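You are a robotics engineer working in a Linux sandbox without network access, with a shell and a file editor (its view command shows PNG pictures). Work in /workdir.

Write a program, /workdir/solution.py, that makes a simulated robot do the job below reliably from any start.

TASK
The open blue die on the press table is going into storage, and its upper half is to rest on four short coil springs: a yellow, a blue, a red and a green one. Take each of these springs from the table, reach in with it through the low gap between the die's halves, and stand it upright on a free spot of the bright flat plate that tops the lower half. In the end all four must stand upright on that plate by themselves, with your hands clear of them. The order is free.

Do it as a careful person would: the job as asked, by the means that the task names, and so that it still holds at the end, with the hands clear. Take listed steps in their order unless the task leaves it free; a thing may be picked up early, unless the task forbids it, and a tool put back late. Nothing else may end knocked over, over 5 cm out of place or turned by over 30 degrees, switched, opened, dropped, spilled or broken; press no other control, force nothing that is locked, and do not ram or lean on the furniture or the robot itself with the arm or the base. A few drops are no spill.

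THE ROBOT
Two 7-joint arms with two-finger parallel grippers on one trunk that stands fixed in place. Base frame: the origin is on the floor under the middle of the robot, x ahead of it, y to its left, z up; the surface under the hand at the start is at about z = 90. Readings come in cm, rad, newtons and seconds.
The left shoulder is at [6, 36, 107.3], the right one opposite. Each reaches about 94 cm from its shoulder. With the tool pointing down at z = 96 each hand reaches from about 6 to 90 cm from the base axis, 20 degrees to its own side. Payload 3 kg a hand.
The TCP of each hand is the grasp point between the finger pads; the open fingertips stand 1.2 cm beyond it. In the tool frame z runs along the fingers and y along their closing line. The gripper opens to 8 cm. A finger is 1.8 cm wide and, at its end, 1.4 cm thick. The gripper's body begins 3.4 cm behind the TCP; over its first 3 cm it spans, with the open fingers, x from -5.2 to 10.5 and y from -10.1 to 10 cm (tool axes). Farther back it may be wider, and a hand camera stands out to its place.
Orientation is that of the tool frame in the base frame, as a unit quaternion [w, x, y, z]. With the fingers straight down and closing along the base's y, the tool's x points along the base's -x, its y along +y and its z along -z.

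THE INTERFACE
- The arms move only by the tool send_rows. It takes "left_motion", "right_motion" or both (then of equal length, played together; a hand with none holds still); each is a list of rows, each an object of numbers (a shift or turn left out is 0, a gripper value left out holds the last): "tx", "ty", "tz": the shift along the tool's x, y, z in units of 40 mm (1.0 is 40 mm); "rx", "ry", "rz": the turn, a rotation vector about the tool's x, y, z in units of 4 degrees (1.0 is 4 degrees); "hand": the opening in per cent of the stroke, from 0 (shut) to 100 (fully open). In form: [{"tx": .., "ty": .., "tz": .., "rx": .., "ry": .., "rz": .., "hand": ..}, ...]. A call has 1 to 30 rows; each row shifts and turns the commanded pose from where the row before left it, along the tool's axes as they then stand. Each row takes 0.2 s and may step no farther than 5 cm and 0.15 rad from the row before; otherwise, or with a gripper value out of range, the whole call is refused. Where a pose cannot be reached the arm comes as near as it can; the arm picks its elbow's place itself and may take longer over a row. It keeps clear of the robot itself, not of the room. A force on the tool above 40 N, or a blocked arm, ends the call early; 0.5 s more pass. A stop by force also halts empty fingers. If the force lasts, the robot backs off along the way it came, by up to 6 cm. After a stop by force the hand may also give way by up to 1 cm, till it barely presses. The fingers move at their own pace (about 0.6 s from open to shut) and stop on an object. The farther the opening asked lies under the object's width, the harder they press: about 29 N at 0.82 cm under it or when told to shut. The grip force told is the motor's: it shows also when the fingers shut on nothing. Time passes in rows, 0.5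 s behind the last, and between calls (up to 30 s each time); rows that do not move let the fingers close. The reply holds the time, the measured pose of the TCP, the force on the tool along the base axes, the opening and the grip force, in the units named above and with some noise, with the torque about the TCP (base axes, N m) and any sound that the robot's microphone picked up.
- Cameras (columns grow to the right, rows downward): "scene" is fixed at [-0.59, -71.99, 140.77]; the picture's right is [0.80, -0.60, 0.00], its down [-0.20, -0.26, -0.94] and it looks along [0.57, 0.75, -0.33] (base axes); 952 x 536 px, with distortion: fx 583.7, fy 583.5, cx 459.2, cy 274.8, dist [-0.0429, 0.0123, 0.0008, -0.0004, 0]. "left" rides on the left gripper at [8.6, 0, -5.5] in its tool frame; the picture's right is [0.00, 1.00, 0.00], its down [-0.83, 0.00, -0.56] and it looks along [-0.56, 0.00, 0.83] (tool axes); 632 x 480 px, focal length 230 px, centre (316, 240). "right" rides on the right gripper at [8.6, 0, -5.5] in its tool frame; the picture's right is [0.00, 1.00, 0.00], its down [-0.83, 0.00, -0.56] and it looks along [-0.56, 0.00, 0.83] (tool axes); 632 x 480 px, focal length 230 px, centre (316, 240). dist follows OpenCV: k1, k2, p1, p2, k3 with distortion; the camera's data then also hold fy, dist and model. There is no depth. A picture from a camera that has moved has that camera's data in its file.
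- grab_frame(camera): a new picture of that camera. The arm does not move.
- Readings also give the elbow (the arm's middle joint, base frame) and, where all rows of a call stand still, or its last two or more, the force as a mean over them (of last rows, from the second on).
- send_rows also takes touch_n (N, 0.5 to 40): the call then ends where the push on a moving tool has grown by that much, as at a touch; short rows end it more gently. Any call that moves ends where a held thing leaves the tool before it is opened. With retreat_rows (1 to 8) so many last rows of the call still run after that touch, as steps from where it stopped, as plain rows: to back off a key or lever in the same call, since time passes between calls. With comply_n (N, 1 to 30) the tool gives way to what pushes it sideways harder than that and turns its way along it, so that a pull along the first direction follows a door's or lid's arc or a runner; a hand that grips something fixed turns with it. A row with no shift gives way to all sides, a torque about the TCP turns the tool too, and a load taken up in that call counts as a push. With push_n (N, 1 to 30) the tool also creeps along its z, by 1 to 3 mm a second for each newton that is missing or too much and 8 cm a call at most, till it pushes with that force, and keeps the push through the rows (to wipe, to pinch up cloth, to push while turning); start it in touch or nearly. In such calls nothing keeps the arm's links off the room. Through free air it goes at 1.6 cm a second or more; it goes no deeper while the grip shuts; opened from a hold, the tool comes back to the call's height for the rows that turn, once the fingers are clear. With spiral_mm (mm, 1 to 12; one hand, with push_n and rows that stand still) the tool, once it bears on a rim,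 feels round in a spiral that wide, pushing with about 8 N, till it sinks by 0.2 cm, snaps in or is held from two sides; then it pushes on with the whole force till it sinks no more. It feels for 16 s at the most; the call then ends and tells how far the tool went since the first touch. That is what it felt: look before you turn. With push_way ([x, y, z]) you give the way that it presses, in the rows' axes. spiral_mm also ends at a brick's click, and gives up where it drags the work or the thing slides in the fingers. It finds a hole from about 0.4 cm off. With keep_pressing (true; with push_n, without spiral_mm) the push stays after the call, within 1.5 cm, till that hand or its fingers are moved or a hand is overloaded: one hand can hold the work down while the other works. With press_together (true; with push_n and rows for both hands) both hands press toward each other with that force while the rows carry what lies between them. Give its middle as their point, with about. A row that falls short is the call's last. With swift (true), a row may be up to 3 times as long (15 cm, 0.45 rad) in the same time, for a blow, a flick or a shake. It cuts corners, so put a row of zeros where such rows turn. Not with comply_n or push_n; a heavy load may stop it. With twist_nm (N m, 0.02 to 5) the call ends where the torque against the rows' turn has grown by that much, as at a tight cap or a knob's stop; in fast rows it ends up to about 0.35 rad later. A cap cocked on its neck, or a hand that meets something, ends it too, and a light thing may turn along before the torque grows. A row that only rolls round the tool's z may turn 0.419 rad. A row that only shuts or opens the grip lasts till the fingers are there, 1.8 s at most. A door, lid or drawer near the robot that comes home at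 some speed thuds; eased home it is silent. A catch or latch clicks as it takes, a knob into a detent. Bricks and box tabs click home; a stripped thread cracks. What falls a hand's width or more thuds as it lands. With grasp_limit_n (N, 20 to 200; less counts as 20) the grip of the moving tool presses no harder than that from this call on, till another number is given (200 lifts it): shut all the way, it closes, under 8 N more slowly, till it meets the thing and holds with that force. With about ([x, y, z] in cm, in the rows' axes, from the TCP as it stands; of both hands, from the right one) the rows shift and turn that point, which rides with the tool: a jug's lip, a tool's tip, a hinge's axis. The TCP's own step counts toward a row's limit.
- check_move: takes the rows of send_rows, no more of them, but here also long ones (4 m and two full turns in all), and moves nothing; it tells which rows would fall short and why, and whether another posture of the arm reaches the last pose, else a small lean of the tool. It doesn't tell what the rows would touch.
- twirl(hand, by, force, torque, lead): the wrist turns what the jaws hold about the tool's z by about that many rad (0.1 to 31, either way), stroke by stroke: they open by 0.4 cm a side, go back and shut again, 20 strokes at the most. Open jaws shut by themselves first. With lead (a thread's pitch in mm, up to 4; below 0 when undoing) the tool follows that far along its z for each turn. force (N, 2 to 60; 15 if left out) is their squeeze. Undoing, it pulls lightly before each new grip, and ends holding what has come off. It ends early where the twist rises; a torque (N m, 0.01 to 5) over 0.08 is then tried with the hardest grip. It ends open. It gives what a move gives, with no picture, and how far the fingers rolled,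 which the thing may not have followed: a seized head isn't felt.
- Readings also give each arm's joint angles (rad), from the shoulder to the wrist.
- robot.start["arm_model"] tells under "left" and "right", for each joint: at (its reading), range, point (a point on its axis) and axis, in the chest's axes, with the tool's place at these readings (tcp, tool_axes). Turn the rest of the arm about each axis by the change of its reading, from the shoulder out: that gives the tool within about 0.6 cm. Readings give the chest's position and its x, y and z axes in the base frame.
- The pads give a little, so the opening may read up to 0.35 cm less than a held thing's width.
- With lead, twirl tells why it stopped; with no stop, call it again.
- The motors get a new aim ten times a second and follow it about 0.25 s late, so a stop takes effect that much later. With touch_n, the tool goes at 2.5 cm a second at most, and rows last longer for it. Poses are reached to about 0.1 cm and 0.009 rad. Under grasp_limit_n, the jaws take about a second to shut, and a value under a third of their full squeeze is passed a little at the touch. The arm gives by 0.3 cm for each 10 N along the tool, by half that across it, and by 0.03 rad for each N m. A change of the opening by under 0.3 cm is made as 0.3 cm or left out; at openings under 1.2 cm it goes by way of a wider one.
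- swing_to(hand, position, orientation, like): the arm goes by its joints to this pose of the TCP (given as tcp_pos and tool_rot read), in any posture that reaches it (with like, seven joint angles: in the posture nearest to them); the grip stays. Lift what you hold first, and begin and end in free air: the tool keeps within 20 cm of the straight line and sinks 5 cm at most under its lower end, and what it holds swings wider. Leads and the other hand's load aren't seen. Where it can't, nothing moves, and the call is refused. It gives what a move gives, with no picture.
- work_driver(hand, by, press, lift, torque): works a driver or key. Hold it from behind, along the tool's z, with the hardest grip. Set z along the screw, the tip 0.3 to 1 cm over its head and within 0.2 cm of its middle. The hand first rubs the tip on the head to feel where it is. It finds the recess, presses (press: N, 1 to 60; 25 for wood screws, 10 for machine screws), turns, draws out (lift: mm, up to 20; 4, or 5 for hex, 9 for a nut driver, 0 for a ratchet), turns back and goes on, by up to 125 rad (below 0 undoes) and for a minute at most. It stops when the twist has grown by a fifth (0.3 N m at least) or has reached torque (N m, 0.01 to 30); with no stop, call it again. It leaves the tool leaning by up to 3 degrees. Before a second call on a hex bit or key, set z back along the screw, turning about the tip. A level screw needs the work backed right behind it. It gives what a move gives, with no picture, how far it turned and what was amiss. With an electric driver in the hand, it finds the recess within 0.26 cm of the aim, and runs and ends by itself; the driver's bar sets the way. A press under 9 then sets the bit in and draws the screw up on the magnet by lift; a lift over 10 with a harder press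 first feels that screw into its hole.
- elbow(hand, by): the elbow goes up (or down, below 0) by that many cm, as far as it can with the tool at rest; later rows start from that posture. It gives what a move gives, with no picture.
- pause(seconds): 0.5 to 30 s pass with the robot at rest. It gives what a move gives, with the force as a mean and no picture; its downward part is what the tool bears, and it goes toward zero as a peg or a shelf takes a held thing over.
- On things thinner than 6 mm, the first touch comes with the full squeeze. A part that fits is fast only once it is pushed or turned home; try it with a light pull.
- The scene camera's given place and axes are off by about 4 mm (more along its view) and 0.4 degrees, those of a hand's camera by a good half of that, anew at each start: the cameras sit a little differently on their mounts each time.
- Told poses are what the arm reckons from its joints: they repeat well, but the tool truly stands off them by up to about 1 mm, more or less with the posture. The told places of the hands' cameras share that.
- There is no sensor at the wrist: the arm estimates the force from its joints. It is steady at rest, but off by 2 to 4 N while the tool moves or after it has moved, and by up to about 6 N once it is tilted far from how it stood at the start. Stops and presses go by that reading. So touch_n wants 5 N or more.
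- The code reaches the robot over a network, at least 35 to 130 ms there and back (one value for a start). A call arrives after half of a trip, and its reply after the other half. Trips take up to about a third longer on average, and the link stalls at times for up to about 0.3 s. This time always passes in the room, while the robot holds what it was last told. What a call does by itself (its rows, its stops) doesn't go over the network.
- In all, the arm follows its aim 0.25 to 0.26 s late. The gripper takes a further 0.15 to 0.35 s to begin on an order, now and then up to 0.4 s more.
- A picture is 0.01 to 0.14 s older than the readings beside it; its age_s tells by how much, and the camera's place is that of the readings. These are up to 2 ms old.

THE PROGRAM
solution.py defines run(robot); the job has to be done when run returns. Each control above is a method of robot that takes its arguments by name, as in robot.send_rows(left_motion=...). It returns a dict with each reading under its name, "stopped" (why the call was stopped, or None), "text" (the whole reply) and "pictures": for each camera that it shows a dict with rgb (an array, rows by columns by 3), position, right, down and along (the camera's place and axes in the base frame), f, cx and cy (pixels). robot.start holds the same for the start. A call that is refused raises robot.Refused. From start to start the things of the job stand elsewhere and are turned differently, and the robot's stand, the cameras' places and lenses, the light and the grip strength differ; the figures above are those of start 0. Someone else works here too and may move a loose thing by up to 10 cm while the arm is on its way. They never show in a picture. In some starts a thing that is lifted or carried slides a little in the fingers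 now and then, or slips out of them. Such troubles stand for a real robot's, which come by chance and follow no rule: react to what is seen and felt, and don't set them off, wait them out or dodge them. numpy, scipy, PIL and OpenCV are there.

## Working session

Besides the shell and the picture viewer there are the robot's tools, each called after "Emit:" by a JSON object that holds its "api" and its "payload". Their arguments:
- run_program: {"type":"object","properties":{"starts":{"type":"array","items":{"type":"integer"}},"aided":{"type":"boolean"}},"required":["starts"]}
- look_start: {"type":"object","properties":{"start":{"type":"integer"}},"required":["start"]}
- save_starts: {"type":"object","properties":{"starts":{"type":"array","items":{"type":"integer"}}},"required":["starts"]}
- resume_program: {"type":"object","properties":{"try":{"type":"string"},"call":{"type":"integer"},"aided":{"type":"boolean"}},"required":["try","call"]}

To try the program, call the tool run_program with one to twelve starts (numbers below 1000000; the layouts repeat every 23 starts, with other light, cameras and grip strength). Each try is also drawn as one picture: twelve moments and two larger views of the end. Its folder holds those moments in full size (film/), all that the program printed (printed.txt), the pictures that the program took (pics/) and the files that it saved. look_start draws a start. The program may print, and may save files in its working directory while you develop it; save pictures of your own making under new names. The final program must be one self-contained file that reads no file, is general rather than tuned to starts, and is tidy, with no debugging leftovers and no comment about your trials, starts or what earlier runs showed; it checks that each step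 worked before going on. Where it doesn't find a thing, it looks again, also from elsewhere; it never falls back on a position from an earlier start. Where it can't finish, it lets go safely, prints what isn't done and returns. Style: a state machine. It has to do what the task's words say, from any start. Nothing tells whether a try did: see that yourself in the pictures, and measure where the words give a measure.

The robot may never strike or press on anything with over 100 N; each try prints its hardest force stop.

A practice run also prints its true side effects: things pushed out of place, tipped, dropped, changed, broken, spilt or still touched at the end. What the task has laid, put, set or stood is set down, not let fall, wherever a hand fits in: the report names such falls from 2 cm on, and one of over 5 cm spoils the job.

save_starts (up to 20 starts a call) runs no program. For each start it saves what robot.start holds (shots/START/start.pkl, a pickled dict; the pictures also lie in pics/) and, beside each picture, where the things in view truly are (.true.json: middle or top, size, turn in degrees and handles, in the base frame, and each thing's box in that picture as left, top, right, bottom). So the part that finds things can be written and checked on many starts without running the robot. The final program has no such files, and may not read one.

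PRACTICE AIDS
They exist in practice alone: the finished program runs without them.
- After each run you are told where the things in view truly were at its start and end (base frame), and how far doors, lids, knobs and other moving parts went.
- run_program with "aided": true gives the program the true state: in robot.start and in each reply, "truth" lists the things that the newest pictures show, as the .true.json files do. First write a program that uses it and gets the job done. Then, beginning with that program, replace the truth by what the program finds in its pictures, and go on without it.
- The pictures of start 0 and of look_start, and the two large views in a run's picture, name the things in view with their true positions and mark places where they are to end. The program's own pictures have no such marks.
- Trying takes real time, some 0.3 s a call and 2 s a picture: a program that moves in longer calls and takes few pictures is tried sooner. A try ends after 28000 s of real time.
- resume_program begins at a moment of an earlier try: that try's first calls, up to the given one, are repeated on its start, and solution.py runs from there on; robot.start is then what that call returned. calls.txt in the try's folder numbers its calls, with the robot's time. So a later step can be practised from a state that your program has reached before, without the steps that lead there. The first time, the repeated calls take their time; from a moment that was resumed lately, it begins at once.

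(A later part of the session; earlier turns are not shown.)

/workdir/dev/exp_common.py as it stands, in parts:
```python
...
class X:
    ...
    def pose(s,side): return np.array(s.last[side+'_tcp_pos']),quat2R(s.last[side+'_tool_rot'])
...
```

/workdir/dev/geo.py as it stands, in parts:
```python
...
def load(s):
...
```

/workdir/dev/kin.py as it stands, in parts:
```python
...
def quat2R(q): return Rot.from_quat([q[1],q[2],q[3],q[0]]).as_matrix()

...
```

View /workdir/runs/004_start0/film.png

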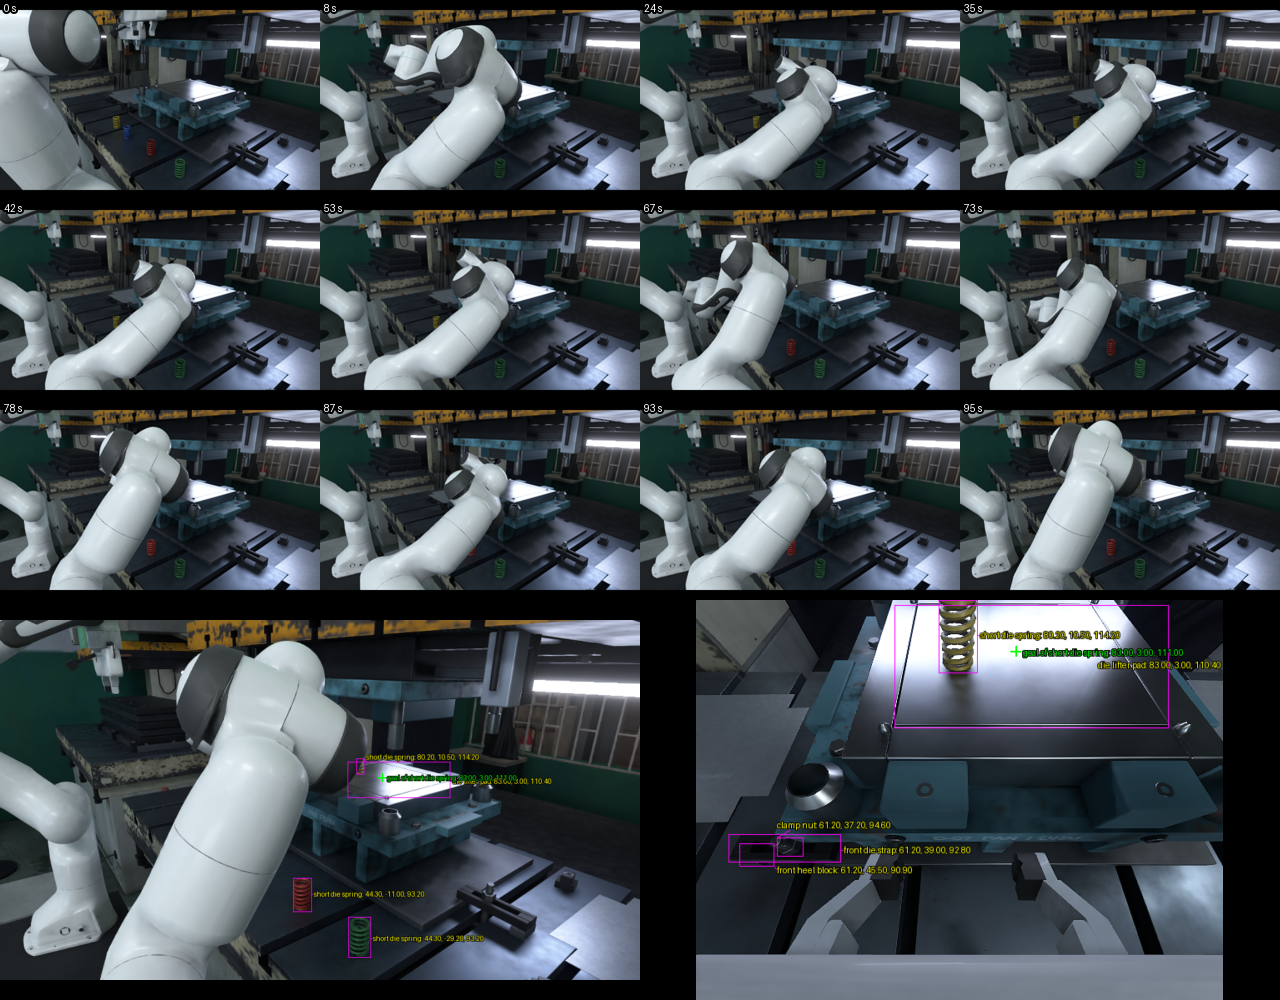

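```bash
cd /workdir; sed -n 1,10p runs/004_start0/calls.txt; head -8 runs/004_start0/printed.txt | cut -c1-250
cat > dev/p1_model.py <<'E'
"""Stand four coil springs on the bright plate of an open die.

Lengths are in cm and in the base frame unless said otherwise. The hand works with
its camera on top and its fingers 30 degrees below level, so that it fits between
the die's halves.
"""
from collections import namedtuple
from itertools import product

import cv2
import numpy as np
from scipy.optimize import least_squares
from scipy.spatial.transform import Rotation

Pose = namedtuple("Pose", "pos rot")
Spring = namedtuple("Spring", "centre axis")
UP = np.array([0.0, 0.0, 1.0])

# ---------------------------------------------------------------- the work

COLOURS = ("yellow", "blue", "red", "green")
RADIUS, LENGTH = 1.95, 6.4
TABLE_Z, PLATE_Z = 90.0, 111.0
PAD = np.array([13.2, 14.0])
SPOT_ROWS = (((-4.0, -7.0), (-4.0, 7.0)), ((-10.0, -7.0), (-10.0, 7.0)))

# The press as boxes (x from, to, y from, to, z from, to) around the die's middle.
PRESS = np.array([
    (-53, 60, -150, 150, 0, TABLE_Z),        # table
    (-25.5, 25.5, -38, 31, 90, 92),          # base plate
    (-25, -18.5, 27, 48, 90, 98),            # clamp
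    (-11, -4.5, -52, -33, 90, 98),           # clamp
    (-23.3, 23.3, -27, 27, 92, 105.5),       # lower shoe
    (-23.3, 23.3, -24, 24, 100, PLATE_Z),    # plate, heel blocks and bushings
    (-14.8, -12.8, 14, 16, 111, 112.4),      # nest pin
    (-14.8, -12.8, -16, -14, 111, 112.4),    # nest pin
    (-12.3, 12.3, -15.5, 15.5, 128.9, 136),  # punch
    (-22, -17, 18, 23, 124, 136),            # guide pin
    (-22, -17, -23, -18, 124, 136),          # guide pin
    (-23, 23, -27, 27, 134.8, 150),          # upper shoe
    (-24, 24, 28, 60, 133, 150),             # ram clamp
    (-24, 24, -60, -28, 133, 150),           # ram clamp
    (-28, 60, -90, 90, 144.5, 250),          # ram
])

# ---------------------------------------------------------------- the hand

PITCH = np.radians(30)
GRIP_HEIGHT = 3.2   # of the TCP over the spring's foot
GRIP_SHORT = 0.35   # the TCP stays short of the spring's axis, so that the palm is clear
OPENING = 6.0


def heading(yaw):
    return np.array([np.cos(yaw), np.sin(yaw), 0.0])


def hand_axes(forward, up=UP, pitch=PITCH):
    """Tool axes with the camera toward `up` and the fingers pitched away from it."""
    x = up * np.cos(pitch) + forward * np.sin(pitch)
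    z = forward * np.cos(pitch) - up * np.sin(pitch)
    return np.column_stack([x, np.cross(z, x), z])


def box_points(*spans, step=1.7):
    axes = [np.linspace(a, b, int(np.ceil((b - a) / step)) + 1) for a, b in spans]
    points = np.array(list(product(*axes)))
    return points[np.isclose(points[:, :, None], spans).any(2).sum(1) >= 2]


def hand_points(opening):
    """Points on the edges of the gripper and its camera, in the tool frame."""
    half = opening / 2
    finger = np.vstack([box_points((-0.9, 0.9), (half, half + 1.4), (-1, 1.2)),
                        box_points((-1, 1), (half + 0.5, half + 2.7), (-3.4, -1.5))])
    camera = [(x, y, z) for y in (-2.2, 0, 2.2)
              for x, z in ((10.9, -7.1), (9.6, -5.2), (7.6, -6.5), (8.9, -8.5), (5, -6))]
    return np.vstack([finger, finger * (1, -1, 1), camera,
                      box_points((-2.2, 1.6), (-10.1, 10.1), (-6, -3.4)),
                      box_points((-3.1, 3.1), (-10.1, 10.1), (-10.5, -7)),
                      box_points((-5.2, -3), (-2.2, 2.2), (-8.3, -4.7))])


def rim_points(spring, count=48):
    """Points on the two end circles of a spring."""
    u = np.cross(spring.axis, UP if abs(spring.axis[2]) < 0.7 else heading(0))
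    u /= np.linalg.norm(u)
    turn = np.linspace(0, 2 * np.pi, count, endpoint=False)[:, None]
    ring = spring.centre + RADIUS * (np.cos(turn) * u + np.sin(turn) * np.cross(spring.axis, u))
    return np.vstack([ring + spring.axis * LENGTH / 2, ring - spring.axis * LENGTH / 2])


LEVEL = hand_axes(heading(0))
SEATED = Spring(LEVEL.T @ (GRIP_SHORT, 0, LENGTH / 2 - GRIP_HEIGHT), LEVEL.T @ UP)

# ---------------------------------------------------------------- the arms
# The model is that of the right arm; the left one is its mirror image.

SHOULDER = np.array([6.0, -36.0, 107.3])
UPPER_ARM, FOREARM, CRANK, WRIST, REACH = 31.6, 38.4, 8.25, 8.8, 20.7
QUARTER = np.pi / 2
LINKS = ((0, 0, 0), (0, 0, -QUARTER), (0, UPPER_ARM, QUARTER), (CRANK, 0, QUARTER),
         (-CRANK, FOREARM, -QUARTER), (0, 0, QUARTER), (WRIST, 0, QUARTER), (0, REACH, 0))
JOINT_SIGN = np.array([1, 1, 1, -1, 1, -1, 1])
JOINT_ZERO = np.array([0, 0, 0, 0, 0, np.pi, np.pi / 4])
TOOL_ROLL = 0.75 * np.pi
JOINT_LOW = np.array([-2.86, -1.72, -2.86, 0.45, -2.86, -0.57, -3.64])
JOINT_HIGH = np.array([2.86, 1.72, 2.86, 2.9, 2.86, 2.8, 2.07])
WORK_POSTURE = np.array([-0.4, 0.7, 1.6, 2.0, -1.75, 1.5, -1.3])
PARK_POSTURE = np.array([0.15, -0.88, -0.45, 1.95, -0.38, 1.99, -0.31])

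# Balls that cover the links: link, x, y, z in the link's frame, radius.
BALLS = np.array([
    (0, 0, 0, -22, 9), (0, 0, 0, -12, 7), (1, 0, 0, 6, 6.5), (1, 0, 0, -6, 6.5),
    (1, 0, -12, 0, 6), (1, 0, -19, 0, 6), (2, 0, 0, -7, 6), (2, 8.25, 5.5, 0, 5.8),
    (3, 0, 0, 5.5, 5.8), (3, 0, 0, 0, 5.8), (3, -8.25, 7, 0, 6), (3, -8.25, 13, 0, 6),
    (4, 0, 0, -21, 5.8), (4, 0, 4.5, -17, 4.5), (4, 0, 8, -12, 3.5), (4, 0, 9, -7, 3.5),
    (4, 0, 8.2, 0, 5), (4, 0, 4, 0, 5), (5, 0, 0, 0.5, 5.2), (5, 4.4, 0, 0.5, 5.2),
    (5, 8.8, 3.5, 0, 4.9), (5, 8.8, -1.2, 0, 4.9), (6, 0, 0, 7, 4.6), (6, 4, 4, 8.3, 3),
    (6, 6, 6, 8.3, 2.6)])
BALL_LINK, BALL_RADIUS = BALLS[:, 0].astype(int), BALLS[:, 4]


def link_frames(joints):
    """Frames of the seven links and the tool for each row of joint readings."""
    angles = np.column_stack([joints * JOINT_SIGN + JOINT_ZERO, np.full(len(joints), TOOL_ROLL)])
    frame = np.eye(4)
    frame[:3, 3] = SHOULDER
    frames = []
    for (a, d, twist), angle in zip(LINKS, angles.T):
        c, s, ct, st = np.cos(angle), np.sin(angle), np.cos(twist), np.sin(twist)
        step = np.zeros((len(joints), 4, 4))
        step[:, :3, 0] = np.column_stack([c, s * ct, s * st])
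        step[:, :3, 1] = np.column_stack([-s, c * ct, c * st])
        step[:, :, 2:] = [(0, a), (-st, -d * st), (ct, d * ct), (0, 1)]
        frame = frame @ step
        frames.append(frame)
    return np.stack(frames, 1)


def dot(a, b):
    return (a * b).sum(-1, keepdims=True)


def limit_margin(joints):
    return np.minimum(joints - JOINT_LOW, JOINT_HIGH - joints).min(-1)


def interpolate(start, end, step, turn=0.1):
    """Poses on the straight way from one pose to another, without the first."""
    spin = Rotation.from_matrix(start.rot.T @ end.rot).as_rotvec()
    shift = end.pos - start.pos
    count = int(max(np.linalg.norm(shift) / step, np.linalg.norm(spin) / turn)) + 1
    return [Pose(start.pos + shift * k, start.rot @ Rotation.from_rotvec(spin * k).as_matrix())
            for k in np.arange(1, count + 1) / count]


def trace(poses, step):
    """Poses all along a way of straight pieces."""
    return [poses[0]] + [p for a, b in zip(poses, poses[1:]) for p in interpolate(a, b, step)]


class Arm:
    """Kinematics of one arm."""

    def __init__(self, side):
        self.side = side
        self.flip = np.array([1, 1 if side == "right" else -1, 1])

    def mirrored(self, pose):
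        return Pose(pose.pos * self.flip, pose.rot * np.outer(self.flip, self.flip))

    def tool_poses(self, joints):
        return [self.mirrored(Pose(f[:3, 3], f[:3, :3])) for f in link_frames(joints)[:, -1]]

    def balls(self, joints):
        frames = link_frames(joints)[:, BALL_LINK, :3]
        return (np.einsum("nkij,kj->nki", frames[..., :3], BALLS[:, 1:4]) + frames[..., 3]) * self.flip

    def postures(self, pose, count=72):
        """Joint readings that reach a pose, found by scanning the last joint."""
        pos, rot = self.mirrored(pose)
        q7 = np.linspace(-2.86, 2.86, count)[:, None]
        x6 = np.cos(q7 + TOOL_ROLL) * rot[:, 0] - np.sin(q7 + TOOL_ROLL) * rot[:, 1]
        y6 = -rot[:, 2]
        line = pos + REACH * y6 - WRIST * x6 - SHOULDER
        span = np.sqrt(dot(line, line))
        line = line / span
        upper, lower = np.hypot(UPPER_ARM, CRANK), np.hypot(FOREARM, CRANK)
        found = []
        with np.errstate(invalid="ignore"):
            q4 = (np.arccos((upper**2 + lower**2 - span**2) / (2 * upper * lower))
                  + np.arctan2(UPPER_ARM, CRANK) + np.arctan2(FOREARM, CRANK) - 2 * np.pi)
            cone = np.arccos((lower**2 + span**2 - upper**2) / (2 * lower * span)) + np.arctan2(CRANK, FOREARM)
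            u, v = dot(line, x6), dot(line, y6)
            for branch in (1, -1):
                q6 = (np.arctan2(u, v) + branch * np.arccos(np.cos(cone) / np.hypot(u, v))) % (2 * np.pi)
                z5, x5 = np.sin(q6) * x6 + np.cos(q6) * y6, np.cos(q6) * x6 - np.sin(q6) * y6
                x4 = (dot(line, z5) * z5 - line) / np.sin(cone)
                q5 = np.arctan2(-dot(x5, np.cross(x4, z5)), dot(x5, x4))
                x3, z3 = np.cos(q4) * x4 - np.sin(q4) * z5, np.sin(q4) * x4 + np.cos(q4) * z5
                for lean in (1, -1):
                    q1 = np.arctan2(lean * z3[:, 1:2], lean * z3[:, :1])
                    q2 = lean * np.arccos(z3[:, 2:])
                    z2 = np.hstack([-np.sin(q1), np.cos(q1), 0 * q1])
                    q3 = np.arctan2(dot(x3, z2), dot(x3, np.cross(z2, z3)))
                    found.append(np.hstack([q1, q2, q3, q4, q5, q6, q7]))
            joints = (np.vstack(found) - JOINT_ZERO) * JOINT_SIGN
            return joints[limit_margin(joints) > 0]

    def follow(self, joints, poses):
        """The postures that rows through the poses lead to, from each given posture."""
        track = []
        for pos, rot in map(self.mirrored, poses):
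            for _ in range(2):
                frames = link_frames(joints)
                tool = frames[:, -1]
                axes = frames[:, :7, :3, 2] * JOINT_SIGN[:, None]
                levers = tool[:, None, :3, 3] - frames[:, :7, :3, 3]
                jacobian = np.concatenate([np.cross(axes, levers), axes], 2)
                spin = Rotation.from_matrix(rot @ tool[:, :3, :3].transpose(0, 2, 1)).as_rotvec()
                error = np.hstack([pos - tool[:, :3, 3], spin])[..., None]
                joints = joints + (jacobian @ np.linalg.solve(
                    jacobian.transpose(0, 2, 1) @ jacobian + 1e-6 * np.eye(6), error))[..., 0]
            track.append(joints)
        return np.stack(track, 1)


# ---------------------------------------------------------------- clearances

class Die(namedtuple("Die", "x y yaw")):
    """Where the die stands; its own frame keeps the base's heights."""

    @property
    def rot(self):
        return np.column_stack([heading(self.yaw), heading(self.yaw + QUARTER), UP])

    def to_base(self, points):
        return np.asarray(points) @ self.rot.T + (self.x, self.y, 0)

    def to_own(self, points):
        return (np.asarray(points) - (self.x, self.y, 0)) @ self.rot


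def outside(excess):
    return np.linalg.norm(np.maximum(excess, 0), axis=-1) + np.minimum(excess.max(-1), 0)


def spring_gap(points, spring):
    offset = points - spring.centre
    along = dot(offset, spring.axis)
    across = np.linalg.norm(offset - along * spring.axis, axis=-1, keepdims=True)
    return outside(np.concatenate([across - RADIUS, np.abs(along) - LENGTH / 2], -1))


class Room:
    """What one arm has to keep clear of: the press, some springs and the other arm."""

    def __init__(self, arm, die, springs, other_balls):
        self.arm, self.die, self.springs, self.other_balls = arm, die, list(springs), other_balls

    def gap(self, points):
        own = self.die.to_own(points)[..., None, :]
        gaps = outside(np.maximum(PRESS[:, 0::2] - own, own - PRESS[:, 1::2])).min(-1)
        for spring in self.springs:
            gaps = np.minimum(gaps, spring_gap(points, spring))
        to_other = np.linalg.norm(points[..., None, :] - self.other_balls, axis=-1) - BALL_RADIUS
        return np.minimum(gaps, to_other.min(-1) - 1)

    def hand_gap(self, poses, points):
        return self.gap(np.array([points @ rot.T + pos for pos, rot in poses])).min()

    def arm_gap(self, joints):
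        """Least clearance of the links for each posture, the arm's own shoulder included."""
        balls = self.arm.balls(joints)
        moving, inner, outer = BALL_LINK > 1, BALL_LINK < 2, BALL_LINK > 3
        gaps = (self.gap(balls[:, moving]) - BALL_RADIUS[moving]).min(1)
        to_self = np.linalg.norm(balls[:, outer, None] - balls[:, None, inner], axis=-1)
        return np.minimum(gaps, (to_self - BALL_RADIUS[outer, None] - BALL_RADIUS[inner]).min((1, 2)))

    def swing_gap(self, start, end, points):
        joints = np.linspace(start, end, int(np.abs(end - start).max() / 0.06) + 2)[1:]
        return min(self.arm_gap(joints).min(), self.hand_gap(self.arm.tool_poses(joints), points))
E
cat > /tmp/t1.py <<'E'
import sys,time;sys.path.insert(0,'dev')
from p1_model import *
import kin,geo
np.set_printoptions(precision=2,suppress=True,linewidth=200)
R,L=Arm('right'),Arm('left')
d,die,spr=geo.load(0)
for a in (R,L):
    q=np.array([d[a.side+'_joint angles']]);p=a.tool_poses(q)[0];print(p.pos,d[a.side+'_tcp_pos'],np.abs(p.rot-kin.quat2R(d[a.side+'_tool_rot'])).max())
    P=Pose(np.array([40.,5,100]),hand_axes(heading(0.2)))
    Q=a.postures(P);print(len(Q),max(np.abs(t.pos-P.pos).max()+np.abs(t.rot-P.rot).max() for t in a.tool_poses(Q)))
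    P2=Pose(P.pos+[10,5,10],hand_axes(heading(0)))
    T=a.follow(Q,trace([P,P2],2.));print(T.shape,np.median([np.abs(t.pos-P2.pos).max() for t in a.tool_poses(T[:,-1])]))
print(len(hand_points(6)),SEATED)
print(R.tool_poses(PARK_POSTURE[None])[0])
for hub in [(33,0,122),(35,0,120),(36,-5,120),(38,0,120),(35,5,118)]:
    P=Pose(np.array(hub,float),LEVEL);Q=R.postures(P,300);q=Q[np.argmin(np.linalg.norm(Q-WORK_POSTURE,axis=1))]
    room=Room(R,Die(78,-2,0),[],L.balls(PARK_POSTURE[None])[0])
    print(hub,q,room.arm_gap(q[None]),room.swing_gap(PARK_POSTURE,q,hand_points(8)))
    print(np.array([t.pos for t in R.tool_poses(np.linspace(PARK_POSTURE,q,7))]).T)
E
python3 /tmp/t1.py
```

```text
1 4.0 s send_rows
2 7.8 s swing_to
3 9.6 s send_rows
4 17.4 s send_rows
5 20.3 s send_rows
6 21.1 s send_rows
7 24.1 s send_rows
8 24.8 s send_rows
9 26.6 s send_rows
10 27.6 s send_rows
  move left t=4.0 [ 24.88  57.97 135.03] yaw -90.1 pitch 89.8 q [ 0.15 -0.88 -0.46  1.95 -0.38  1.99 -0.31] el [-12.9, 42.59, 133.09] F [0.0, -0.5, -1.7] w 8.0 None []
like [-0.53  0.8   1.99  2.17 -1.75  1.64 -1.35]
  swing right t=7.8 [ 43.01   7.99 120.02] yaw -0.1 pitch 29.9 q [-0.56  0.75  2.    2.17 -1.72  1.6  -1.34] el [26.21, -39.9, 132.67] F [-0.3, 3.4, 1.8] w 8.0 None []
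  move right t=9.6 [ 57.96  10.07 114.5 ] yaw -0.2 pitch 30.0 q [-0.36  0.83  1.59  1.91 -1.93  1.38 -1.44] el [30.71, -36.48, 128.69] F [-0.7, 2.7, 0.3] w 8.0 None []
  move right t=17.4 [ 75.98  10.06 114.61] yaw -0.0 pitch 30.0 q [-0.1   1.05  1.35  1.32 -2.04  1.17 -1.74] el [34.9, -30.8, 121.5] F [-0.1, 3.1, 2.2] w 8.0 None []
UP
  move right t=20.3 [ 76.02  10.01 115.86] yaw 0.0 pitch 29.9 q [-0.1   1.04  1.36  1.3  -2.02  1.18 -1.76] el [34.71, -30.7, 121.9] F [-0.6, 3.4, -0.3] w 8.0 stopped in row 12 (right hand): the force on the tool changed by as much as was asked; the 
t: 20.3
[ 38.56 -13.89 141.4 ] [38.55, -13.91, 141.42] 0.00036801886755739215
127 1.442393996332104e-13
(127, 9, 7) 0.0001733408663397995
[ 51.19  14.67 134.57] [51.19, 14.7, 134.66] 0.0014246837434072441
77 6.457334666976067e-14
(77, 9, 7) 0.0001337279067001873
251 Spring(centre=array([0.17, 0.  , 0.3 ]), axis=array([ 0.87,  0.  , -0.5 ]))
Pose(pos=array([ 25.01, -57.83, 135.18]), rot=array([[-1.,  0.,  0.],
       [ 0.,  1., -0.],
       [-0., -0., -1.]]))
(33, 0, 122) [-0.57  1.07  2.32  2.45 -1.69  2.01 -1.31] [14.16] -2.7764507647888417
[[ 25.01  35.55  43.95  46.9   43.69  37.47  33.  ]
 [-57.83 -47.35 -37.2  -26.15 -13.75  -2.81   0.  ]
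 [135.18 131.82 122.22 110.54 103.38 106.94 122.  ]]
(35, 0, 120) [-0.82  0.89  2.34  2.47 -1.6   1.73 -1.29] [13.77] -3.2106135178668858
[[ 25.01  35.4   44.43  48.49  46.57  41.04  35.  ]
 [-57.83 -48.15 -39.07 -29.1  -17.16  -5.38  -0.  ]
 [135.18 132.52 123.16 111.17 103.17 105.61 120.  ]]
(36, -5, 120) [-0.83  1.14  2.37  2.59 -1.69  1.88 -1.37] [10.79] -4.107381285469936
[[ 25.01  35.73  44.15  46.98  44.22  39.45  36.  ]
 [-57.83 -48.3  -39.99 -30.63 -18.84  -7.68  -5.  ]
 [135.18 130.69 119.51 106.55  99.11 103.59 120.  ]]
(38, 0, 120) [-0.69  1.04  2.24  2.45 -1.75  1.85 -1.35] [13.85] -4.1681221183105865
[[ 25.01  35.67  44.95  49.28  47.51  42.35  38.  ]
 [-57.83 -48.63 -39.68 -29.37 -16.82  -4.63   0.  ]
 [135.18 132.04 122.53 110.31 102.06 104.74 120.  ]]
(35, 5, 118) [-0.54  0.9   2.14  2.37 -1.7   1.83 -1.23] [15.18] -3.773611670437019
[[ 25.01  35.38  44.64  49.36  47.76  41.55  35.  ]
 [-57.83 -48.37 -38.52 -27.35 -14.47  -1.86   5.  ]
 [135.18 133.07 125.03 113.88 105.25 105.66 118.  ]]
```

```bash
cd /workdir; cat > /tmp/t2.py <<'E'
import sys,time;sys.path.insert(0,'dev')
from p1_model import *
import kin,geo
np.set_printoptions(precision=2,suppress=True,linewidth=200)
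R,L=Arm('right'),Arm('left')
def P(pos,yaw,pitch): return Pose(np.array(pos,float),hand_axes(heading(np.radians(yaw)),UP,np.radians(pitch)))
d,die,spr=geo.load(0)
q0=np.array([d['right_joint angles']]);p0=R.tool_poses(q0)[0]
room=Room(R,Die(78,-2,0),[],L.balls(PARK_POSTURE[None])[0])
for way in ([P((28,-50,135),180,90),P((30,-40,135),90,90),P((35,0,122),0,30)],
            [P((28,-50,135),180,90),P((30,-30,135),90,60),P((35,0,122),0,30)],
            [P((28,-50,135),90,90),P((30,-50,135),0,90),P((35,0,122),0,30)],
            [P((28,-55,135),90,90),P((35,0,122),0,30)],
            [P((28,-55,135),90,90),P((30,-15,130),70,45),P((35,0,122),0,30)],
            ):
    tr=trace([p0]+way,2.);T=R.follow(q0,tr)[0]
    print('way');
    for w in way:
        i=[k for k,t in enumerate(tr) if np.allclose(t.pos,w.pos) and np.allclose(t.rot,w.rot)][0];print('  ',w.pos,T[i])
    print('  margin',limit_margin(T).min(),'arm',room.arm_gap(T).min(),'hand',room.hand_gap(tr,hand_points(8)))
E
python3 /tmp/t2.py
```

```text
way
   [ 28. -50. 135.] [ 0.3  -0.91 -0.37  2.   -0.31  1.99 -0.07]
   [ 30. -40. 135.] [-0.24 -0.83  0.03  2.05  0.03  1.92  1.36]
   [ 35.   0. 122.] [-0.53 -1.83  1.03  2.46  1.16  1.07  3.29]
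  margin -1.2172343441452842 arm 6.571469886680097 hand 6.244806043785886
way
   [ 28. -50. 135.] [ 0.3  -0.91 -0.37  2.   -0.31  1.99 -0.07]
   [ 30. -30. 135.] [-0.23 -0.86 -0.01  2.14  0.54  1.94  1.52]
   [ 35.   0. 122.] [-0.59 -1.92  1.    2.45  1.23  1.16  3.26]
  margin -1.1851180719465142 arm 6.571469886680097 hand 6.244806043785886
way
   [ 28. -50. 135.] [-0.14 -0.81 -0.2   2.02 -0.15  1.92  1.24]
   [ 30. -50. 135.] [-0.64 -0.74  0.06  2.    0.04  1.88  2.55]
   [ 35.   0. 122.] [-0.47 -1.72  1.06  2.47  1.07  0.97  3.33]
  margin -1.2622607985334464 arm 6.571469886680097 hand 6.244806043785886
way
   [ 28. -55. 135.] [-0.15 -0.76 -0.28  1.97 -0.2   1.9   1.15]
   [ 35.   0. 122.] [-0.49 -1.76  1.05  2.47  1.11  1.01  3.31]
  margin -1.24424865572669 arm 6.571469886680097 hand 6.244806043785886
way
   [ 28. -55. 135.] [-0.15 -0.76 -0.28  1.97 -0.2   1.9   1.15]
   [ 30. -15. 130.] [-0.15 -1.18  0.25  2.53  0.97  1.47  1.96]
   [ 35.   0. 122.] [-0.51 -1.8   1.04  2.46  1.13  1.04  3.3 ]
  margin -1.2297218417797091 arm 6.571469886680097 hand 6.244806043785886
```

```bash
cd /workdir; python3 - <<'E'
import re
s=open('/tmp/t2.py').read()
a=s.index('for way in');b=s.index('    tr=trace')
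s=s[:a]+'''for way in ([P((28,-55,135),-90,90),P((35,0,122),0,30)],
            [P((28,-55,135),-90,90),P((35,-40,130),-50,30),P((35,0,122),0,30)],
            [P((28,-55,135),-90,60),P((35,0,122),0,30)],
            [P((28,-55,135),-90,45),P((38,-20,128),-40,30),P((35,0,122),0,30)],
            [P((30,-50,135),-90,80),P((35,5,122),0,30)],
            ):
'''+s[b:]
open('/tmp/t2.py','w').write(s)
E
python3 /tmp/t2.py
```

```text
way
   [ 28. -55. 135.] [ 0.73 -1.07 -0.53  1.92 -0.56  2.15 -1.45]
   [ 35.   0. 122.] [ 1.17 -0.54  0.    2.46 -1.15  1.06 -1.44]
  margin 0.36211007051555466 arm 6.571469886680097 hand 6.244806043785886
way
   [ 28. -55. 135.] [ 0.73 -1.07 -0.53  1.92 -0.56  2.15 -1.45]
   [ 35. -40. 130.] [ 0.9  -1.21 -0.16  2.62 -1.22  1.75 -1.64]
   [ 35.   0. 122.] [ 1.29 -0.54 -0.09  2.46 -1.19  1.11 -1.42]
  margin 0.2583178952572087 arm 6.571469886680097 hand 6.244806043785886
way
   [ 28. -55. 135.] [ 0.69 -1.07 -0.35  2.13 -0.93  2.14 -1.51]
   [ 35.   0. 122.] [ 1.23 -0.54 -0.05  2.46 -1.17  1.09 -1.43]
  margin 0.36553826263656664 arm 6.571469886680097 hand 6.189757985055309
way
   [ 28. -55. 135.] [ 0.68 -1.09 -0.28  2.27 -1.12  2.14 -1.53]
   [ 38. -20. 128.] [ 1.06 -0.73 -0.04  2.42 -1.06  1.65 -1.38]
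   [ 35.   0. 122.] [ 1.27 -0.54 -0.08  2.46 -1.19  1.1  -1.43]
  margin 0.43330683541059756 arm 6.167579688146057 hand 5.710107044394803
way
   [ 30. -50. 135.] [ 0.7  -0.99 -0.42  2.   -0.59  2.09 -1.4 ]
   [ 35.   5. 122.] [ 1.13 -0.39  0.07  2.33 -1.13  1.07 -1.41]
  margin 0.458891252245722 arm 6.571469886680097 hand 6.005729865620992
```

```bash
cd /workdir; cat > /tmp/t3.py <<'E'
import sys,time;sys.path.insert(0,'dev')
from p1_model import *
import kin,geo
from scipy.optimize import minimize
np.set_printoptions(precision=2,suppress=True,linewidth=200)
R,L=Arm('right'),Arm('left')
def P(pos,yaw,pitch): return Pose(np.array(pos,float),hand_axes(heading(np.radians(yaw)),UP,np.radians(pitch)))
room=Room(R,Die(78,-2,0),[],L.balls(PARK_POSTURE[None])[0])
HP=hand_points(8)[::4]
def dev(a,b):
    p=link_frames(np.linspace(a,b,15))[:,-1,:3,3]
    u=p[-1]-p[0];u/=np.linalg.norm(u);o=p-p[0]
    return min(p[0,2],p[-1,2])-p[:,2].min(),np.linalg.norm(o-np.outer(o@u,u),axis=1).max()
Q=R.postures(P((35,2,122),0,30),300);HUB=Q[np.argmin(np.linalg.norm(Q-WORK_POSTURE,axis=1))]
print(HUB)
for q in Q[(Q[:,1]>0)&(Q[:,4]<0)&(Q[:,2]>0)][::3]: print(q)
def cost(v):
    c=0.3*np.sum((v-(PARK_POSTURE+HUB)/2)**2)+20*max(0,0.3-limit_margin(v))
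    for a,b in ((PARK_POSTURE,v),(v,HUB)):
        dip,dv=dev(a,b);J=np.linspace(a,b,10)
        g=min(room.arm_gap(J).min()+4,room.hand_gap(R.tool_poses(J),HP))
        c+=max(0,dip-1)+0.5*max(0,dv-8)+max(0,10-g)
    return c
r=minimize(cost,(PARK_POSTURE+HUB)/2,method='Powell',options=dict(maxfev=2500,xtol=0.02))
v=r.x;print(r.fun,v,R.tool_poses(v[None]))
for a,b in ((PARK_POSTURE,v),(v,HUB)): print(dev(a,b),room.swing_gap(a,b,HP))
for s in range(23):
    d,die,spr=geo.load(s)
    o=[]
    for a,b in ((R,L),(L,R)):
        q=np.array(d[a.side+'_joint angles']);rm=Room(a,Die(die[0],die[1],0),[],b.balls(np.array([d[b.side+'_joint angles']]))[0])
        o+=[rm.arm_gap(q[None])[0],*dev(q,PARK_POSTURE),rm.swing_gap(q,PARK_POSTURE,HP),*dev(q,v),rm.swing_gap(q,v,HP)]
    print(s,np.array(o))
E
python3 /tmp/t3.py
```

```text
[-0.55  1.04  2.26  2.39 -1.73  1.97 -1.33]
[-1.53  0.51  2.81  2.39 -1.28  1.24 -1.37]
[-0.    1.72  2.27  2.47 -2.52  2.64 -1.75]
[-0.04  1.68  2.27  2.46 -2.44  2.61 -1.69]
[-0.07  1.63  2.27  2.45 -2.35  2.57 -1.64]
[-0.12  1.57  2.26  2.44 -2.26  2.52 -1.58]
[-0.17  1.51  2.25  2.43 -2.17  2.46 -1.52]
[-0.23  1.42  2.25  2.42 -2.07  2.38 -1.46]
[-0.32  1.31  2.24  2.4  -1.95  2.26 -1.41]
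[-0.46  1.13  2.24  2.39 -1.8   2.08 -1.35]
1.274327269182208 [-0.06 -0.48  1.25  1.23 -0.9   2.5  -0.82] [Pose(pos=array([ 13.2 ,  -7.91, 151.79]), rot=array([[-0.54, -0.71,  0.46],
       [-0.63, -0.02, -0.78],
       [ 0.56, -0.71, -0.43]]))]
(np.float64(0.0), np.float64(9.158893080093629)) 18.102922458681363
(np.float64(1.2089378803719768), np.float64(7.999632019761715)) 9.980304754460425
0 [11.57  0.    6.14 10.74  0.    1.25  9.13 -1.16  0.    6.75 -0.24  0.    3.09 -0.06]
1 [7.08 0.   4.08 7.76 0.   2.9  7.4  5.59 0.   4.82 5.96 0.   2.3  6.47]
2 [12.8   0.    7.72  8.91  0.    1.67 12.18  2.1   0.    4.12  2.56  0.    2.16 -4.44]
3 [1.54 0.   4.36 2.07 0.   1.88 0.85 5.45 0.   7.03 4.33 0.   1.79 6.12]
4 [ 0.98  0.    4.62  1.75  0.    2.48 -7.41 11.6   0.    8.23  8.21  0.    1.76  6.35]
5 [18.16  0.    5.   17.55  0.    0.74 10.64  9.25  0.    5.64  9.65  0.    2.25  0.89]
6 [11.68  0.    6.06 10.9   0.    1.2  11.55  7.15  0.    4.08  7.62  0.    2.22  1.2 ]
7 [4.8  0.   7.98 3.33 0.   2.31 5.68 2.39 0.   4.05 2.89 0.   1.91 1.37]
8 [1.34 0.   4.4  1.86 0.   2.26 2.15 2.19 0.   4.02 2.72 0.   2.21 2.98]
9 [ 3.13  0.    7.08  3.03  0.    2.59  3.01 14.25  0.    4.49 13.84  0.    0.61  9.01]
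10 [ 9.78  0.    8.02  8.26  0.    2.36 10.4   1.33  0.    4.44  2.43  0.    2.58  0.24]
11 [3.26 0.   6.86 3.2  0.   2.53 4.2  1.96 0.   4.17 3.14 0.   3.04 2.93]
12 [ 7.34  0.    4.05  7.94  0.    1.82  2.01 12.27  0.    5.59 11.65  0.    0.84 10.69]
13 [2.32 0.   8.03 2.33 0.   3.24 3.49 6.38 0.   4.44 7.   0.   2.66 2.62]
14 [10.1   0.    5.22 10.41  0.    1.73 -4.37 13.8   0.    7.57 12.08  0.    1.68  8.98]
15 [10.78  0.    6.89  9.83  0.    1.87 11.49 10.39  0.    2.85 11.26  0.    3.7  -0.31]
16 [ 5.22  0.    2.94  6.82  0.    3.83 -4.38 18.22  0.    7.55 14.25  0.    1.69 14.69]
17 [ 6.67  0.    4.55  7.13  0.    1.45  1.91 10.18  0.    7.24  9.06  0.    1.79  8.09]
18 [2.13 0.   4.09 2.7  0.   2.   2.98 1.92 0.   4.31 2.47 0.   1.63 2.79]
19 [15.71  0.    6.79 14.75  0.    1.55 10.81 13.89  0.    3.34 14.54  0.    2.59  0.66]
20 [13.49  0.    7.35  9.6   0.    1.56 11.82  3.38  0.    3.81  4.06  0.    1.73 -2.74]
21 [14.22  0.    9.19 12.25  0.    2.92 14.83 -0.28  0.    4.09  1.74  0.    6.91 -3.05]
22 [ 9.13  0.    9.38  7.03  0.    3.16  9.73  7.64  0.    2.57  9.18  0.    3.82 -0.45]
```

```bash
cd /workdir; python3 - <<'E'
s=open('/tmp/t3.py').read()
s=s.replace("    for a,b in ((PARK_POSTURE,v),(v,HUB)):\n        dip","    p=link_frames(v[None])[0,-1,:3,3];c+=max(0,24-p[0])+max(0,p[2]-140)\n    for a,b in ((PARK_POSTURE,v),(v,HUB)):\n        dip")
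s=s.replace("HUB=Q[np.argmin(np.linalg.norm(Q-WORK_POSTURE,axis=1))]","HUB=Q[np.argmin(np.linalg.norm(Q-[-0.7,0.8,2.2,2.3,-1.6,1.6,-1.3],axis=1))]").replace("(35,2,122),0,30),300","(35,4,122),0,30),3000")
s=s.replace("for q in Q[(Q[:,1]>0)&(Q[:,4]<0)&(Q[:,2]>0)][::3]: print(q)","")
s=s.replace("max(0,dv-8)","max(0,dv-11)").replace("max(0,10-g)","max(0,8-g)")
s=s[:s.index('for s in range(23)')]+'''
for s in range(23):
    d,die,spr=geo.load(s)
    o=[]
    for a,b in ((R,L),(L,R)):
        q=np.array([d[a.side+'_joint angles']]);rm=Room(a,Die(die[0],die[1],0),[],b.balls(PARK_POSTURE[None])[0])
        tr=trace([a.tool_poses(q)[0],a.tool_poses(PARK_POSTURE[None])[0]],3);T=a.follow(q,tr)[0]
        o+=[rm.arm_gap(T).min(),rm.hand_gap(tr,HP),np.abs(T[-1]-PARK_POSTURE).max(),*dev(T[-1],v),rm.swing_gap(T[-1],v,HP)]
    print(s,np.array(o))
'''
open('/tmp/t3.py','w').write(s)
E
python3 /tmp/t3.py
```

```text
[-0.65  0.84  2.25  2.33 -1.62  1.78 -1.3 ]
0.24920353981473337 [-0.29 -0.33  1.57  1.63 -1.1   2.03 -0.75] [Pose(pos=array([ 28.87,   4.27, 139.74]), rot=array([[-0.4 , -0.58,  0.71],
       [-0.51, -0.49, -0.7 ],
       [ 0.76, -0.64, -0.1 ]]))]
(np.float64(0.0), np.float64(10.999933086767681)) 7.975605010265014
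(np.float64(1.000000494991184), np.float64(3.9919231735167724)) 13.34378427415375
0 [11.57 11.24  0.15  0.   10.81 15.29 -1.16  0.94  0.    0.   11.   12.85]
1 [ 7.08  7.32  0.1   0.   11.33 11.43  5.59  5.46  0.07  0.   11.2  11.78]
2 [12.8  12.52  0.34  0.   11.59 13.6   2.1   1.78  0.07  0.   11.2   6.75]
3 [ 1.54  1.23  0.12  0.   11.41  6.15  5.45  5.16  0.17  0.   10.83 10.78]
4 [ 0.98  2.13  0.09  0.   11.27  6.66 12.18 11.88  0.24  0.   11.07 12.15]
5 [18.16 17.88  0.09  0.   10.84 15.29  9.25  9.39  0.08  0.   11.26 15.29]
6 [11.68 11.35  0.15  0.   10.81 15.29  7.15  6.85  0.06  0.   11.16 11.94]
7 [ 4.8   5.21  0.17  0.   10.85 10.83  2.39  2.06  0.11  0.   11.36  6.08]
8 [ 1.34  1.07  0.12  0.   11.39  6.21  2.19  1.91  0.08  0.   11.24  6.61]
9 [ 3.13  2.82  0.08  0.   10.84 14.31 14.25 13.95  0.02  0.   10.96 13.15]
10 [ 9.78  9.47  0.2   0.   10.91 15.29  1.33  1.02  0.16  0.   11.56 10.37]
11 [ 3.26  3.01  0.08  0.   10.85 14.26  1.96  1.66  0.18  0.   11.66 10.04]
12 [ 7.34  7.05  0.14  0.   11.47 10.92 12.27 11.97  0.1   0.   10.82 14.64]
13 [ 2.32  3.16  0.12  0.   10.81 14.92  6.38  6.59  0.11  0.   11.37 11.05]
14 [10.1   9.79  0.06  0.   11.16 15.29 18.99 22.96  0.35  0.   11.7  15.29]
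15 [10.78 10.5   0.2   0.   10.91 15.29 10.39 10.54  0.12  0.   11.42 10.88]
16 [ 5.22  4.9   0.23  0.   11.86  9.73 18.22 17.9   0.36  0.   11.72 15.29]
17 [ 6.67  6.33  0.04  0.   11.11 12.37 10.18  9.9   0.14  0.   10.81 15.29]
18 [ 2.13  1.84  0.13  0.   11.45  6.01  1.92  1.58  0.17  0.   11.61  5.19]
19 [15.71 15.41  0.14  0.   10.81 15.29 13.89 13.6   0.12  0.   11.4  15.29]
20 [13.49 13.18  0.37  0.   11.79 14.06  3.38  3.05  0.14  0.   11.49  5.61]
21 [14.22 13.92  0.15  0.   10.81 15.29 -0.28  1.53  0.37  0.   12.59 12.62]
22 [ 9.13  8.81  0.19  0.   10.88 15.29  7.64  7.35  0.21  0.   11.78  9.67]
```

```bash
cd /workdir; python3 - <<'E'
s=open('dev/p1_model.py').read()
s=s.replace('''PARK_POSTURE = np.array([0.15, -0.88, -0.45, 1.95, -0.38, 1.99, -0.31])
''','''# From beside the table, fingers down, to the front of the die, camera on top.
STATIONS = np.array([(0.15, -0.88, -0.45, 1.95, -0.38, 1.99, -0.31),
                     (-0.29, -0.33, 1.57, 1.63, -1.1, 2.03, -0.75),
                     (-0.65, 0.84, 2.25, 2.33, -1.62, 1.78, -1.3)])
PARK_POSTURE, FRONT_POSTURE = STATIONS[0], STATIONS[-1]
''')
s=s.replace("def postures(self, pose, count=72):","def postures(self, pose, count=600):")
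s=s.replace('''            return joints[limit_margin(joints) > 0]
''','''            joints = joints[limit_margin(joints) > 0]
        return joints[np.unique(np.round(joints[:, :3] / 0.2), axis=0, return_index=True)[1]]
''')
s=s.replace("gaps = np.minimum(gaps, spring_gap(points, spring))","gaps = np.minimum(gaps, spring_gap(points, spring) - 0.3)")
open('dev/p1_model.py','w').write(s)
E
cat > dev/p2_plan.py <<'E'


# ---------------------------------------------------------------- planning

Plan = namedtuple("Plan", "quality way posture")
NO_PLAN = Plan(-np.inf, None, None)
OPEN_HAND = hand_points(OPENING)
FULL_HAND = np.vstack([OPEN_HAND, rim_points(SEATED, 12)])
CARRY_Z = 115.05   # of the TCP under the punch
GATE_Z = 118.5     # of the TCP in front of it


def is_upright(spring):
    return abs(spring.axis[2]) > 0.9


def best(plans):
    return max(plans, key=lambda plan: plan.quality, default=NO_PLAN)


def plan_way(room, way, points, bias):
    """Rates a way of straight pieces, and picks the posture to begin it in.

    A quality near 1 means that hand, links and joints all have room to spare; at 0 they have none.
    """
    poses = trace(way[::-1], 3)
    hand = room.hand_gap(poses, points)
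    joints = room.arm.postures(way[-1]) if hand > 0 else np.empty((0, 7))
    joints = joints[np.abs(joints - WORK_POSTURE).max(1) < 2]
    if len(joints) == 0:
        return NO_PLAN
    track = room.arm.follow(joints, poses)
    links = room.arm_gap(track.reshape(-1, 7)).reshape(len(joints), -1).min(1)
    spare = np.minimum(np.minimum(links / 4, limit_margin(track).min(1) / 0.3), min(hand / 0.7, 1))
    quality = spare * (1 - 0.08 * np.linalg.norm(track[:, -1] - FRONT_POSTURE, axis=1) - bias)
    return Plan(quality.max(), way, track[quality.argmax(), -1])


def pick_way(spring, rot):
    """Hover, pre-grasp and grasp poses that seat the spring between the fingers."""
    grasp = spring.centre - rot @ SEATED.centre
    before = grasp - 7 * rot[:, 2]
    return [Pose(before + 11 * UP, rot), Pose(before, rot), Pose(grasp, rot)]


def plan_pick(room, spring):
    if is_upright(spring):
        options = [(hand_axes(heading(yaw)), 0.1 * abs(yaw)) for yaw in np.radians(np.arange(-70, 71, 10))]
    else:
        options = [(hand_axes(-UP, end * spring.axis), 0) for end in (1, -1)]
    return best(plan_way(room, pick_way(spring, rot), OPEN_HAND, bias) for rot, bias in options)


def place_way(die, spot, yaw):
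    """Poses from the front of the die to just over a spot of its plate."""
    rot = hand_axes(heading(die.yaw + yaw))
    stops = ((-30, GATE_Z), (-16, GATE_Z - 1.5), (-15, CARRY_Z), (spot[0] - GRIP_SHORT, CARRY_Z))
    return [Pose(die.to_base((x, spot[1] + (x - spot[0]) * np.tan(yaw), z)), rot) for x, z in stops]


def plan_place(room, spots):
    return best(plan_way(room, place_way(room.die, spot, yaw), FULL_HAND, 0.15 * abs(yaw))
                for spot in spots for yaw in np.radians(np.arange(-30, 31, 10)))


def free_spots(die, standing):
    """The free spots of the hindmost row that has any."""
    taken = [die.to_own(spring.centre)[:2] for spring in standing]
    for row in SPOT_ROWS:
        spots = [spot for spot in row if all(np.linalg.norm(other - spot) > 4.8 for other in taken)]
        if spots:
            return spots
    return []


def swing_quality(room, start, end, points):
    """Clearance of a swing by the joints; none where the robot would take another way."""
    line = link_frames(np.linspace(start, end, 12))[:, -1, :3, 3]
    sag = min(line[0, 2], line[-1, 2]) - line[:, 2].min()
    bow = np.linalg.norm(line - np.linspace(line[0], line[-1], 12), axis=1).max()
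    return min(room.swing_gap(start, end, points), 2 * (4.8 - sag), 19 - bow)


def plan_route(room, start, end, points):
    """Postures to swing through: the shortest route with room to spare, else the one with most."""
    routes = [[]] + [[station] for station in STATIONS[:0:-1]] + [list(STATIONS[1:]), list(STATIONS[:0:-1])]
    rated = []
    for route in routes:
        legs = zip([start] + route, route + [end])
        rated.append((min(swing_quality(room, a, b, points) for a, b in legs), route + [end]))
        if rated[-1][0] > 2.5:
            break
    return max(rated, key=lambda entry: entry[0])
E
cat > /tmp/t4.py <<'E'
import sys,time;sys.path.insert(0,'dev')
exec(open('dev/p1_model.py').read()+open('dev/p2_plan.py').read())
import geo
np.set_printoptions(precision=2,suppress=True,linewidth=200)
R,L=Arm('right'),Arm('left')
def yaw(p): return round(np.degrees(np.arctan2(p.rot[1,2],p.rot[0,2])))
def sim(die,spr,verbose=True):
    todo={c:Spring(np.array(p,float),UP) for c,p in zip(COLOURS,spr)};done={}
    cur=None;q=PARK_POSTURE;worst=1;out=[]
    while todo:
        opts=[]
        for a,b in ((R,L),(L,R)):
            ob=b.balls(PARK_POSTURE[None])[0]
            pl=plan_place(Room(a,die,done.values(),ob),free_spots(die,done.values()))
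            for c in todo:
                pk=plan_pick(Room(a,die,[s for k,s in todo.items() if k!=c],ob),todo[c])
                opts.append((min(pk.quality,pl.quality)+0.2*(a is cur),a,c,pk,pl,ob))
        _,a,c,pk,pl,ob=max(opts,key=lambda o:o[0])
        if pk.way is None or pl.way is None: out.append('FAIL');worst=-1;break
        if a is not cur: q=PARK_POSTURE
        g1,r1=plan_route(Room(a,die,[*todo.values(),*done.values()],ob),q,pk.posture,OPEN_HAND)
        del todo[c]
        g2,r2=plan_route(Room(a,die,[*todo.values(),*done.values()],ob),pk.posture,pl.posture,FULL_HAND)
        q=pl.posture;cur=a
        p=pl.way[-1].pos+pl.way[-1].rot@SEATED.centre;p[2]=PLATE_Z+3.2;done[c]=Spring(p,UP)
        worst=min(worst,pk.quality,pl.quality)
        out.append('%s%s pk%.2f(%d) pl%.2f(%d,%d) r%d,%d g%.1f,%.1f'%(a.side[0].upper(),c[0],pk.quality,yaw(pk.way[0]),pl.quality,yaw(pl.way[0]),round(die.to_own(p)[1]),len(r1),len(r2),g1,g2))
    return worst,out
if __name__=='__main__':
  for s in range(int(sys.argv[1]),int(sys.argv[2])):
    d,die,spr=geo.load(s);t=time.time()
    w,o=sim(Die(die[0],die[1],0),spr);print(s,'%.2f'%w,'%.0fs'%(time.time()-t),' | '.join(o),flush=True)
E
export OMP_NUM_THREADS=1; (python3 /tmp/t4.py 0 12 > /tmp/o1.txt &  python3 /tmp/t4.py 12 23 > /tmp/o2.txt; wait); cat /tmp/o1.txt /tmp/o2.txt
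```

```text
0 0.63 55s Lb pk0.89(30) pl0.64(20,7) r2,1 g8.0,6.2 | Ry pk39290.46(-60) pl0.63(-20,-7) r1,2 g-97.0,-146.9 | Rr pk0.90(-30) pl0.94(-10,-7) r1,1 g8.2,6.2 | Rg pk0.80(-70) pl0.87(20,7) r1,1 g6.3,5.2
1 0.63 52s Ry pk10604.03(-70) pl0.64(-20,-7) r1,2 g-81.7,-85.7 | Lb pk112.22(-10) pl0.63(20,7) r2,2 g-49.5,-49.5 | Lg pk5177.57(70) pl0.94(10,7) r1,1 g-124.9,-125.0 | Lr pk0.95(0) pl0.87(-20,-7) r1,1 g9.2,6.2
2 0.63 30s Lb pk277.70(-70) pl0.65(20,7) r1,2 g-32.2,-47.9 | Ry pk3293.41(-40) pl0.63(-20,-7) r1,2 g-62.5,-68.6 | Rr pk0.87(-30) pl0.92(-10,-7) r1,1 g7.9,6.2 | Rg pk0.79(-70) pl0.83(20,7) r1,1 g6.4,5.1
3 0.63 20s Ry pk2457.46(-50) pl0.65(-20,-7) r2,1 g-105.2,-100.4 | Lb pk0.92(20) pl0.63(20,7) r2,1 g7.8,6.2 | Lr pk9.55(70) pl0.92(10,7) r2,2 g-52.1,-52.1 | Lg pk0.81(-40) pl0.83(-20,-7) r1,1 g5.9,6.1
4 0.63 40s Lg pk13702.20(50) pl0.65(20,7) r2,2 g-92.7,-92.7 | Ry pk0.95(0) pl0.63(-20,-7) r2,1 g7.8,6.2 | Rb pk0.77(-60) pl0.92(-10,-7) r1,1 g6.7,5.7 | Rr pk14.26(0) pl0.83(20,7) r2,1 g-58.4,-54.3
5 0.62 70s Ry pk0.87(10) pl0.63(-20,-7) r2,1 g7.1,6.2 | Lb pk13.00(-10) pl0.62(20,7) r1,2 g-44.2,-68.5 | Lr pk0.94(0) pl0.93(10,7) r1,1 g8.9,6.2 | Lg pk59615.09(40) pl0.86(-20,-7) r1,2 g-163.2,-163.6bash:  1906 Killed                     python3 /tmp/t4.py 12 23 > /tmp/o2.txt
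bash:  1905 Killed                     python3 /tmp/t4.py 0 12 > /tmp/o1.txt
```

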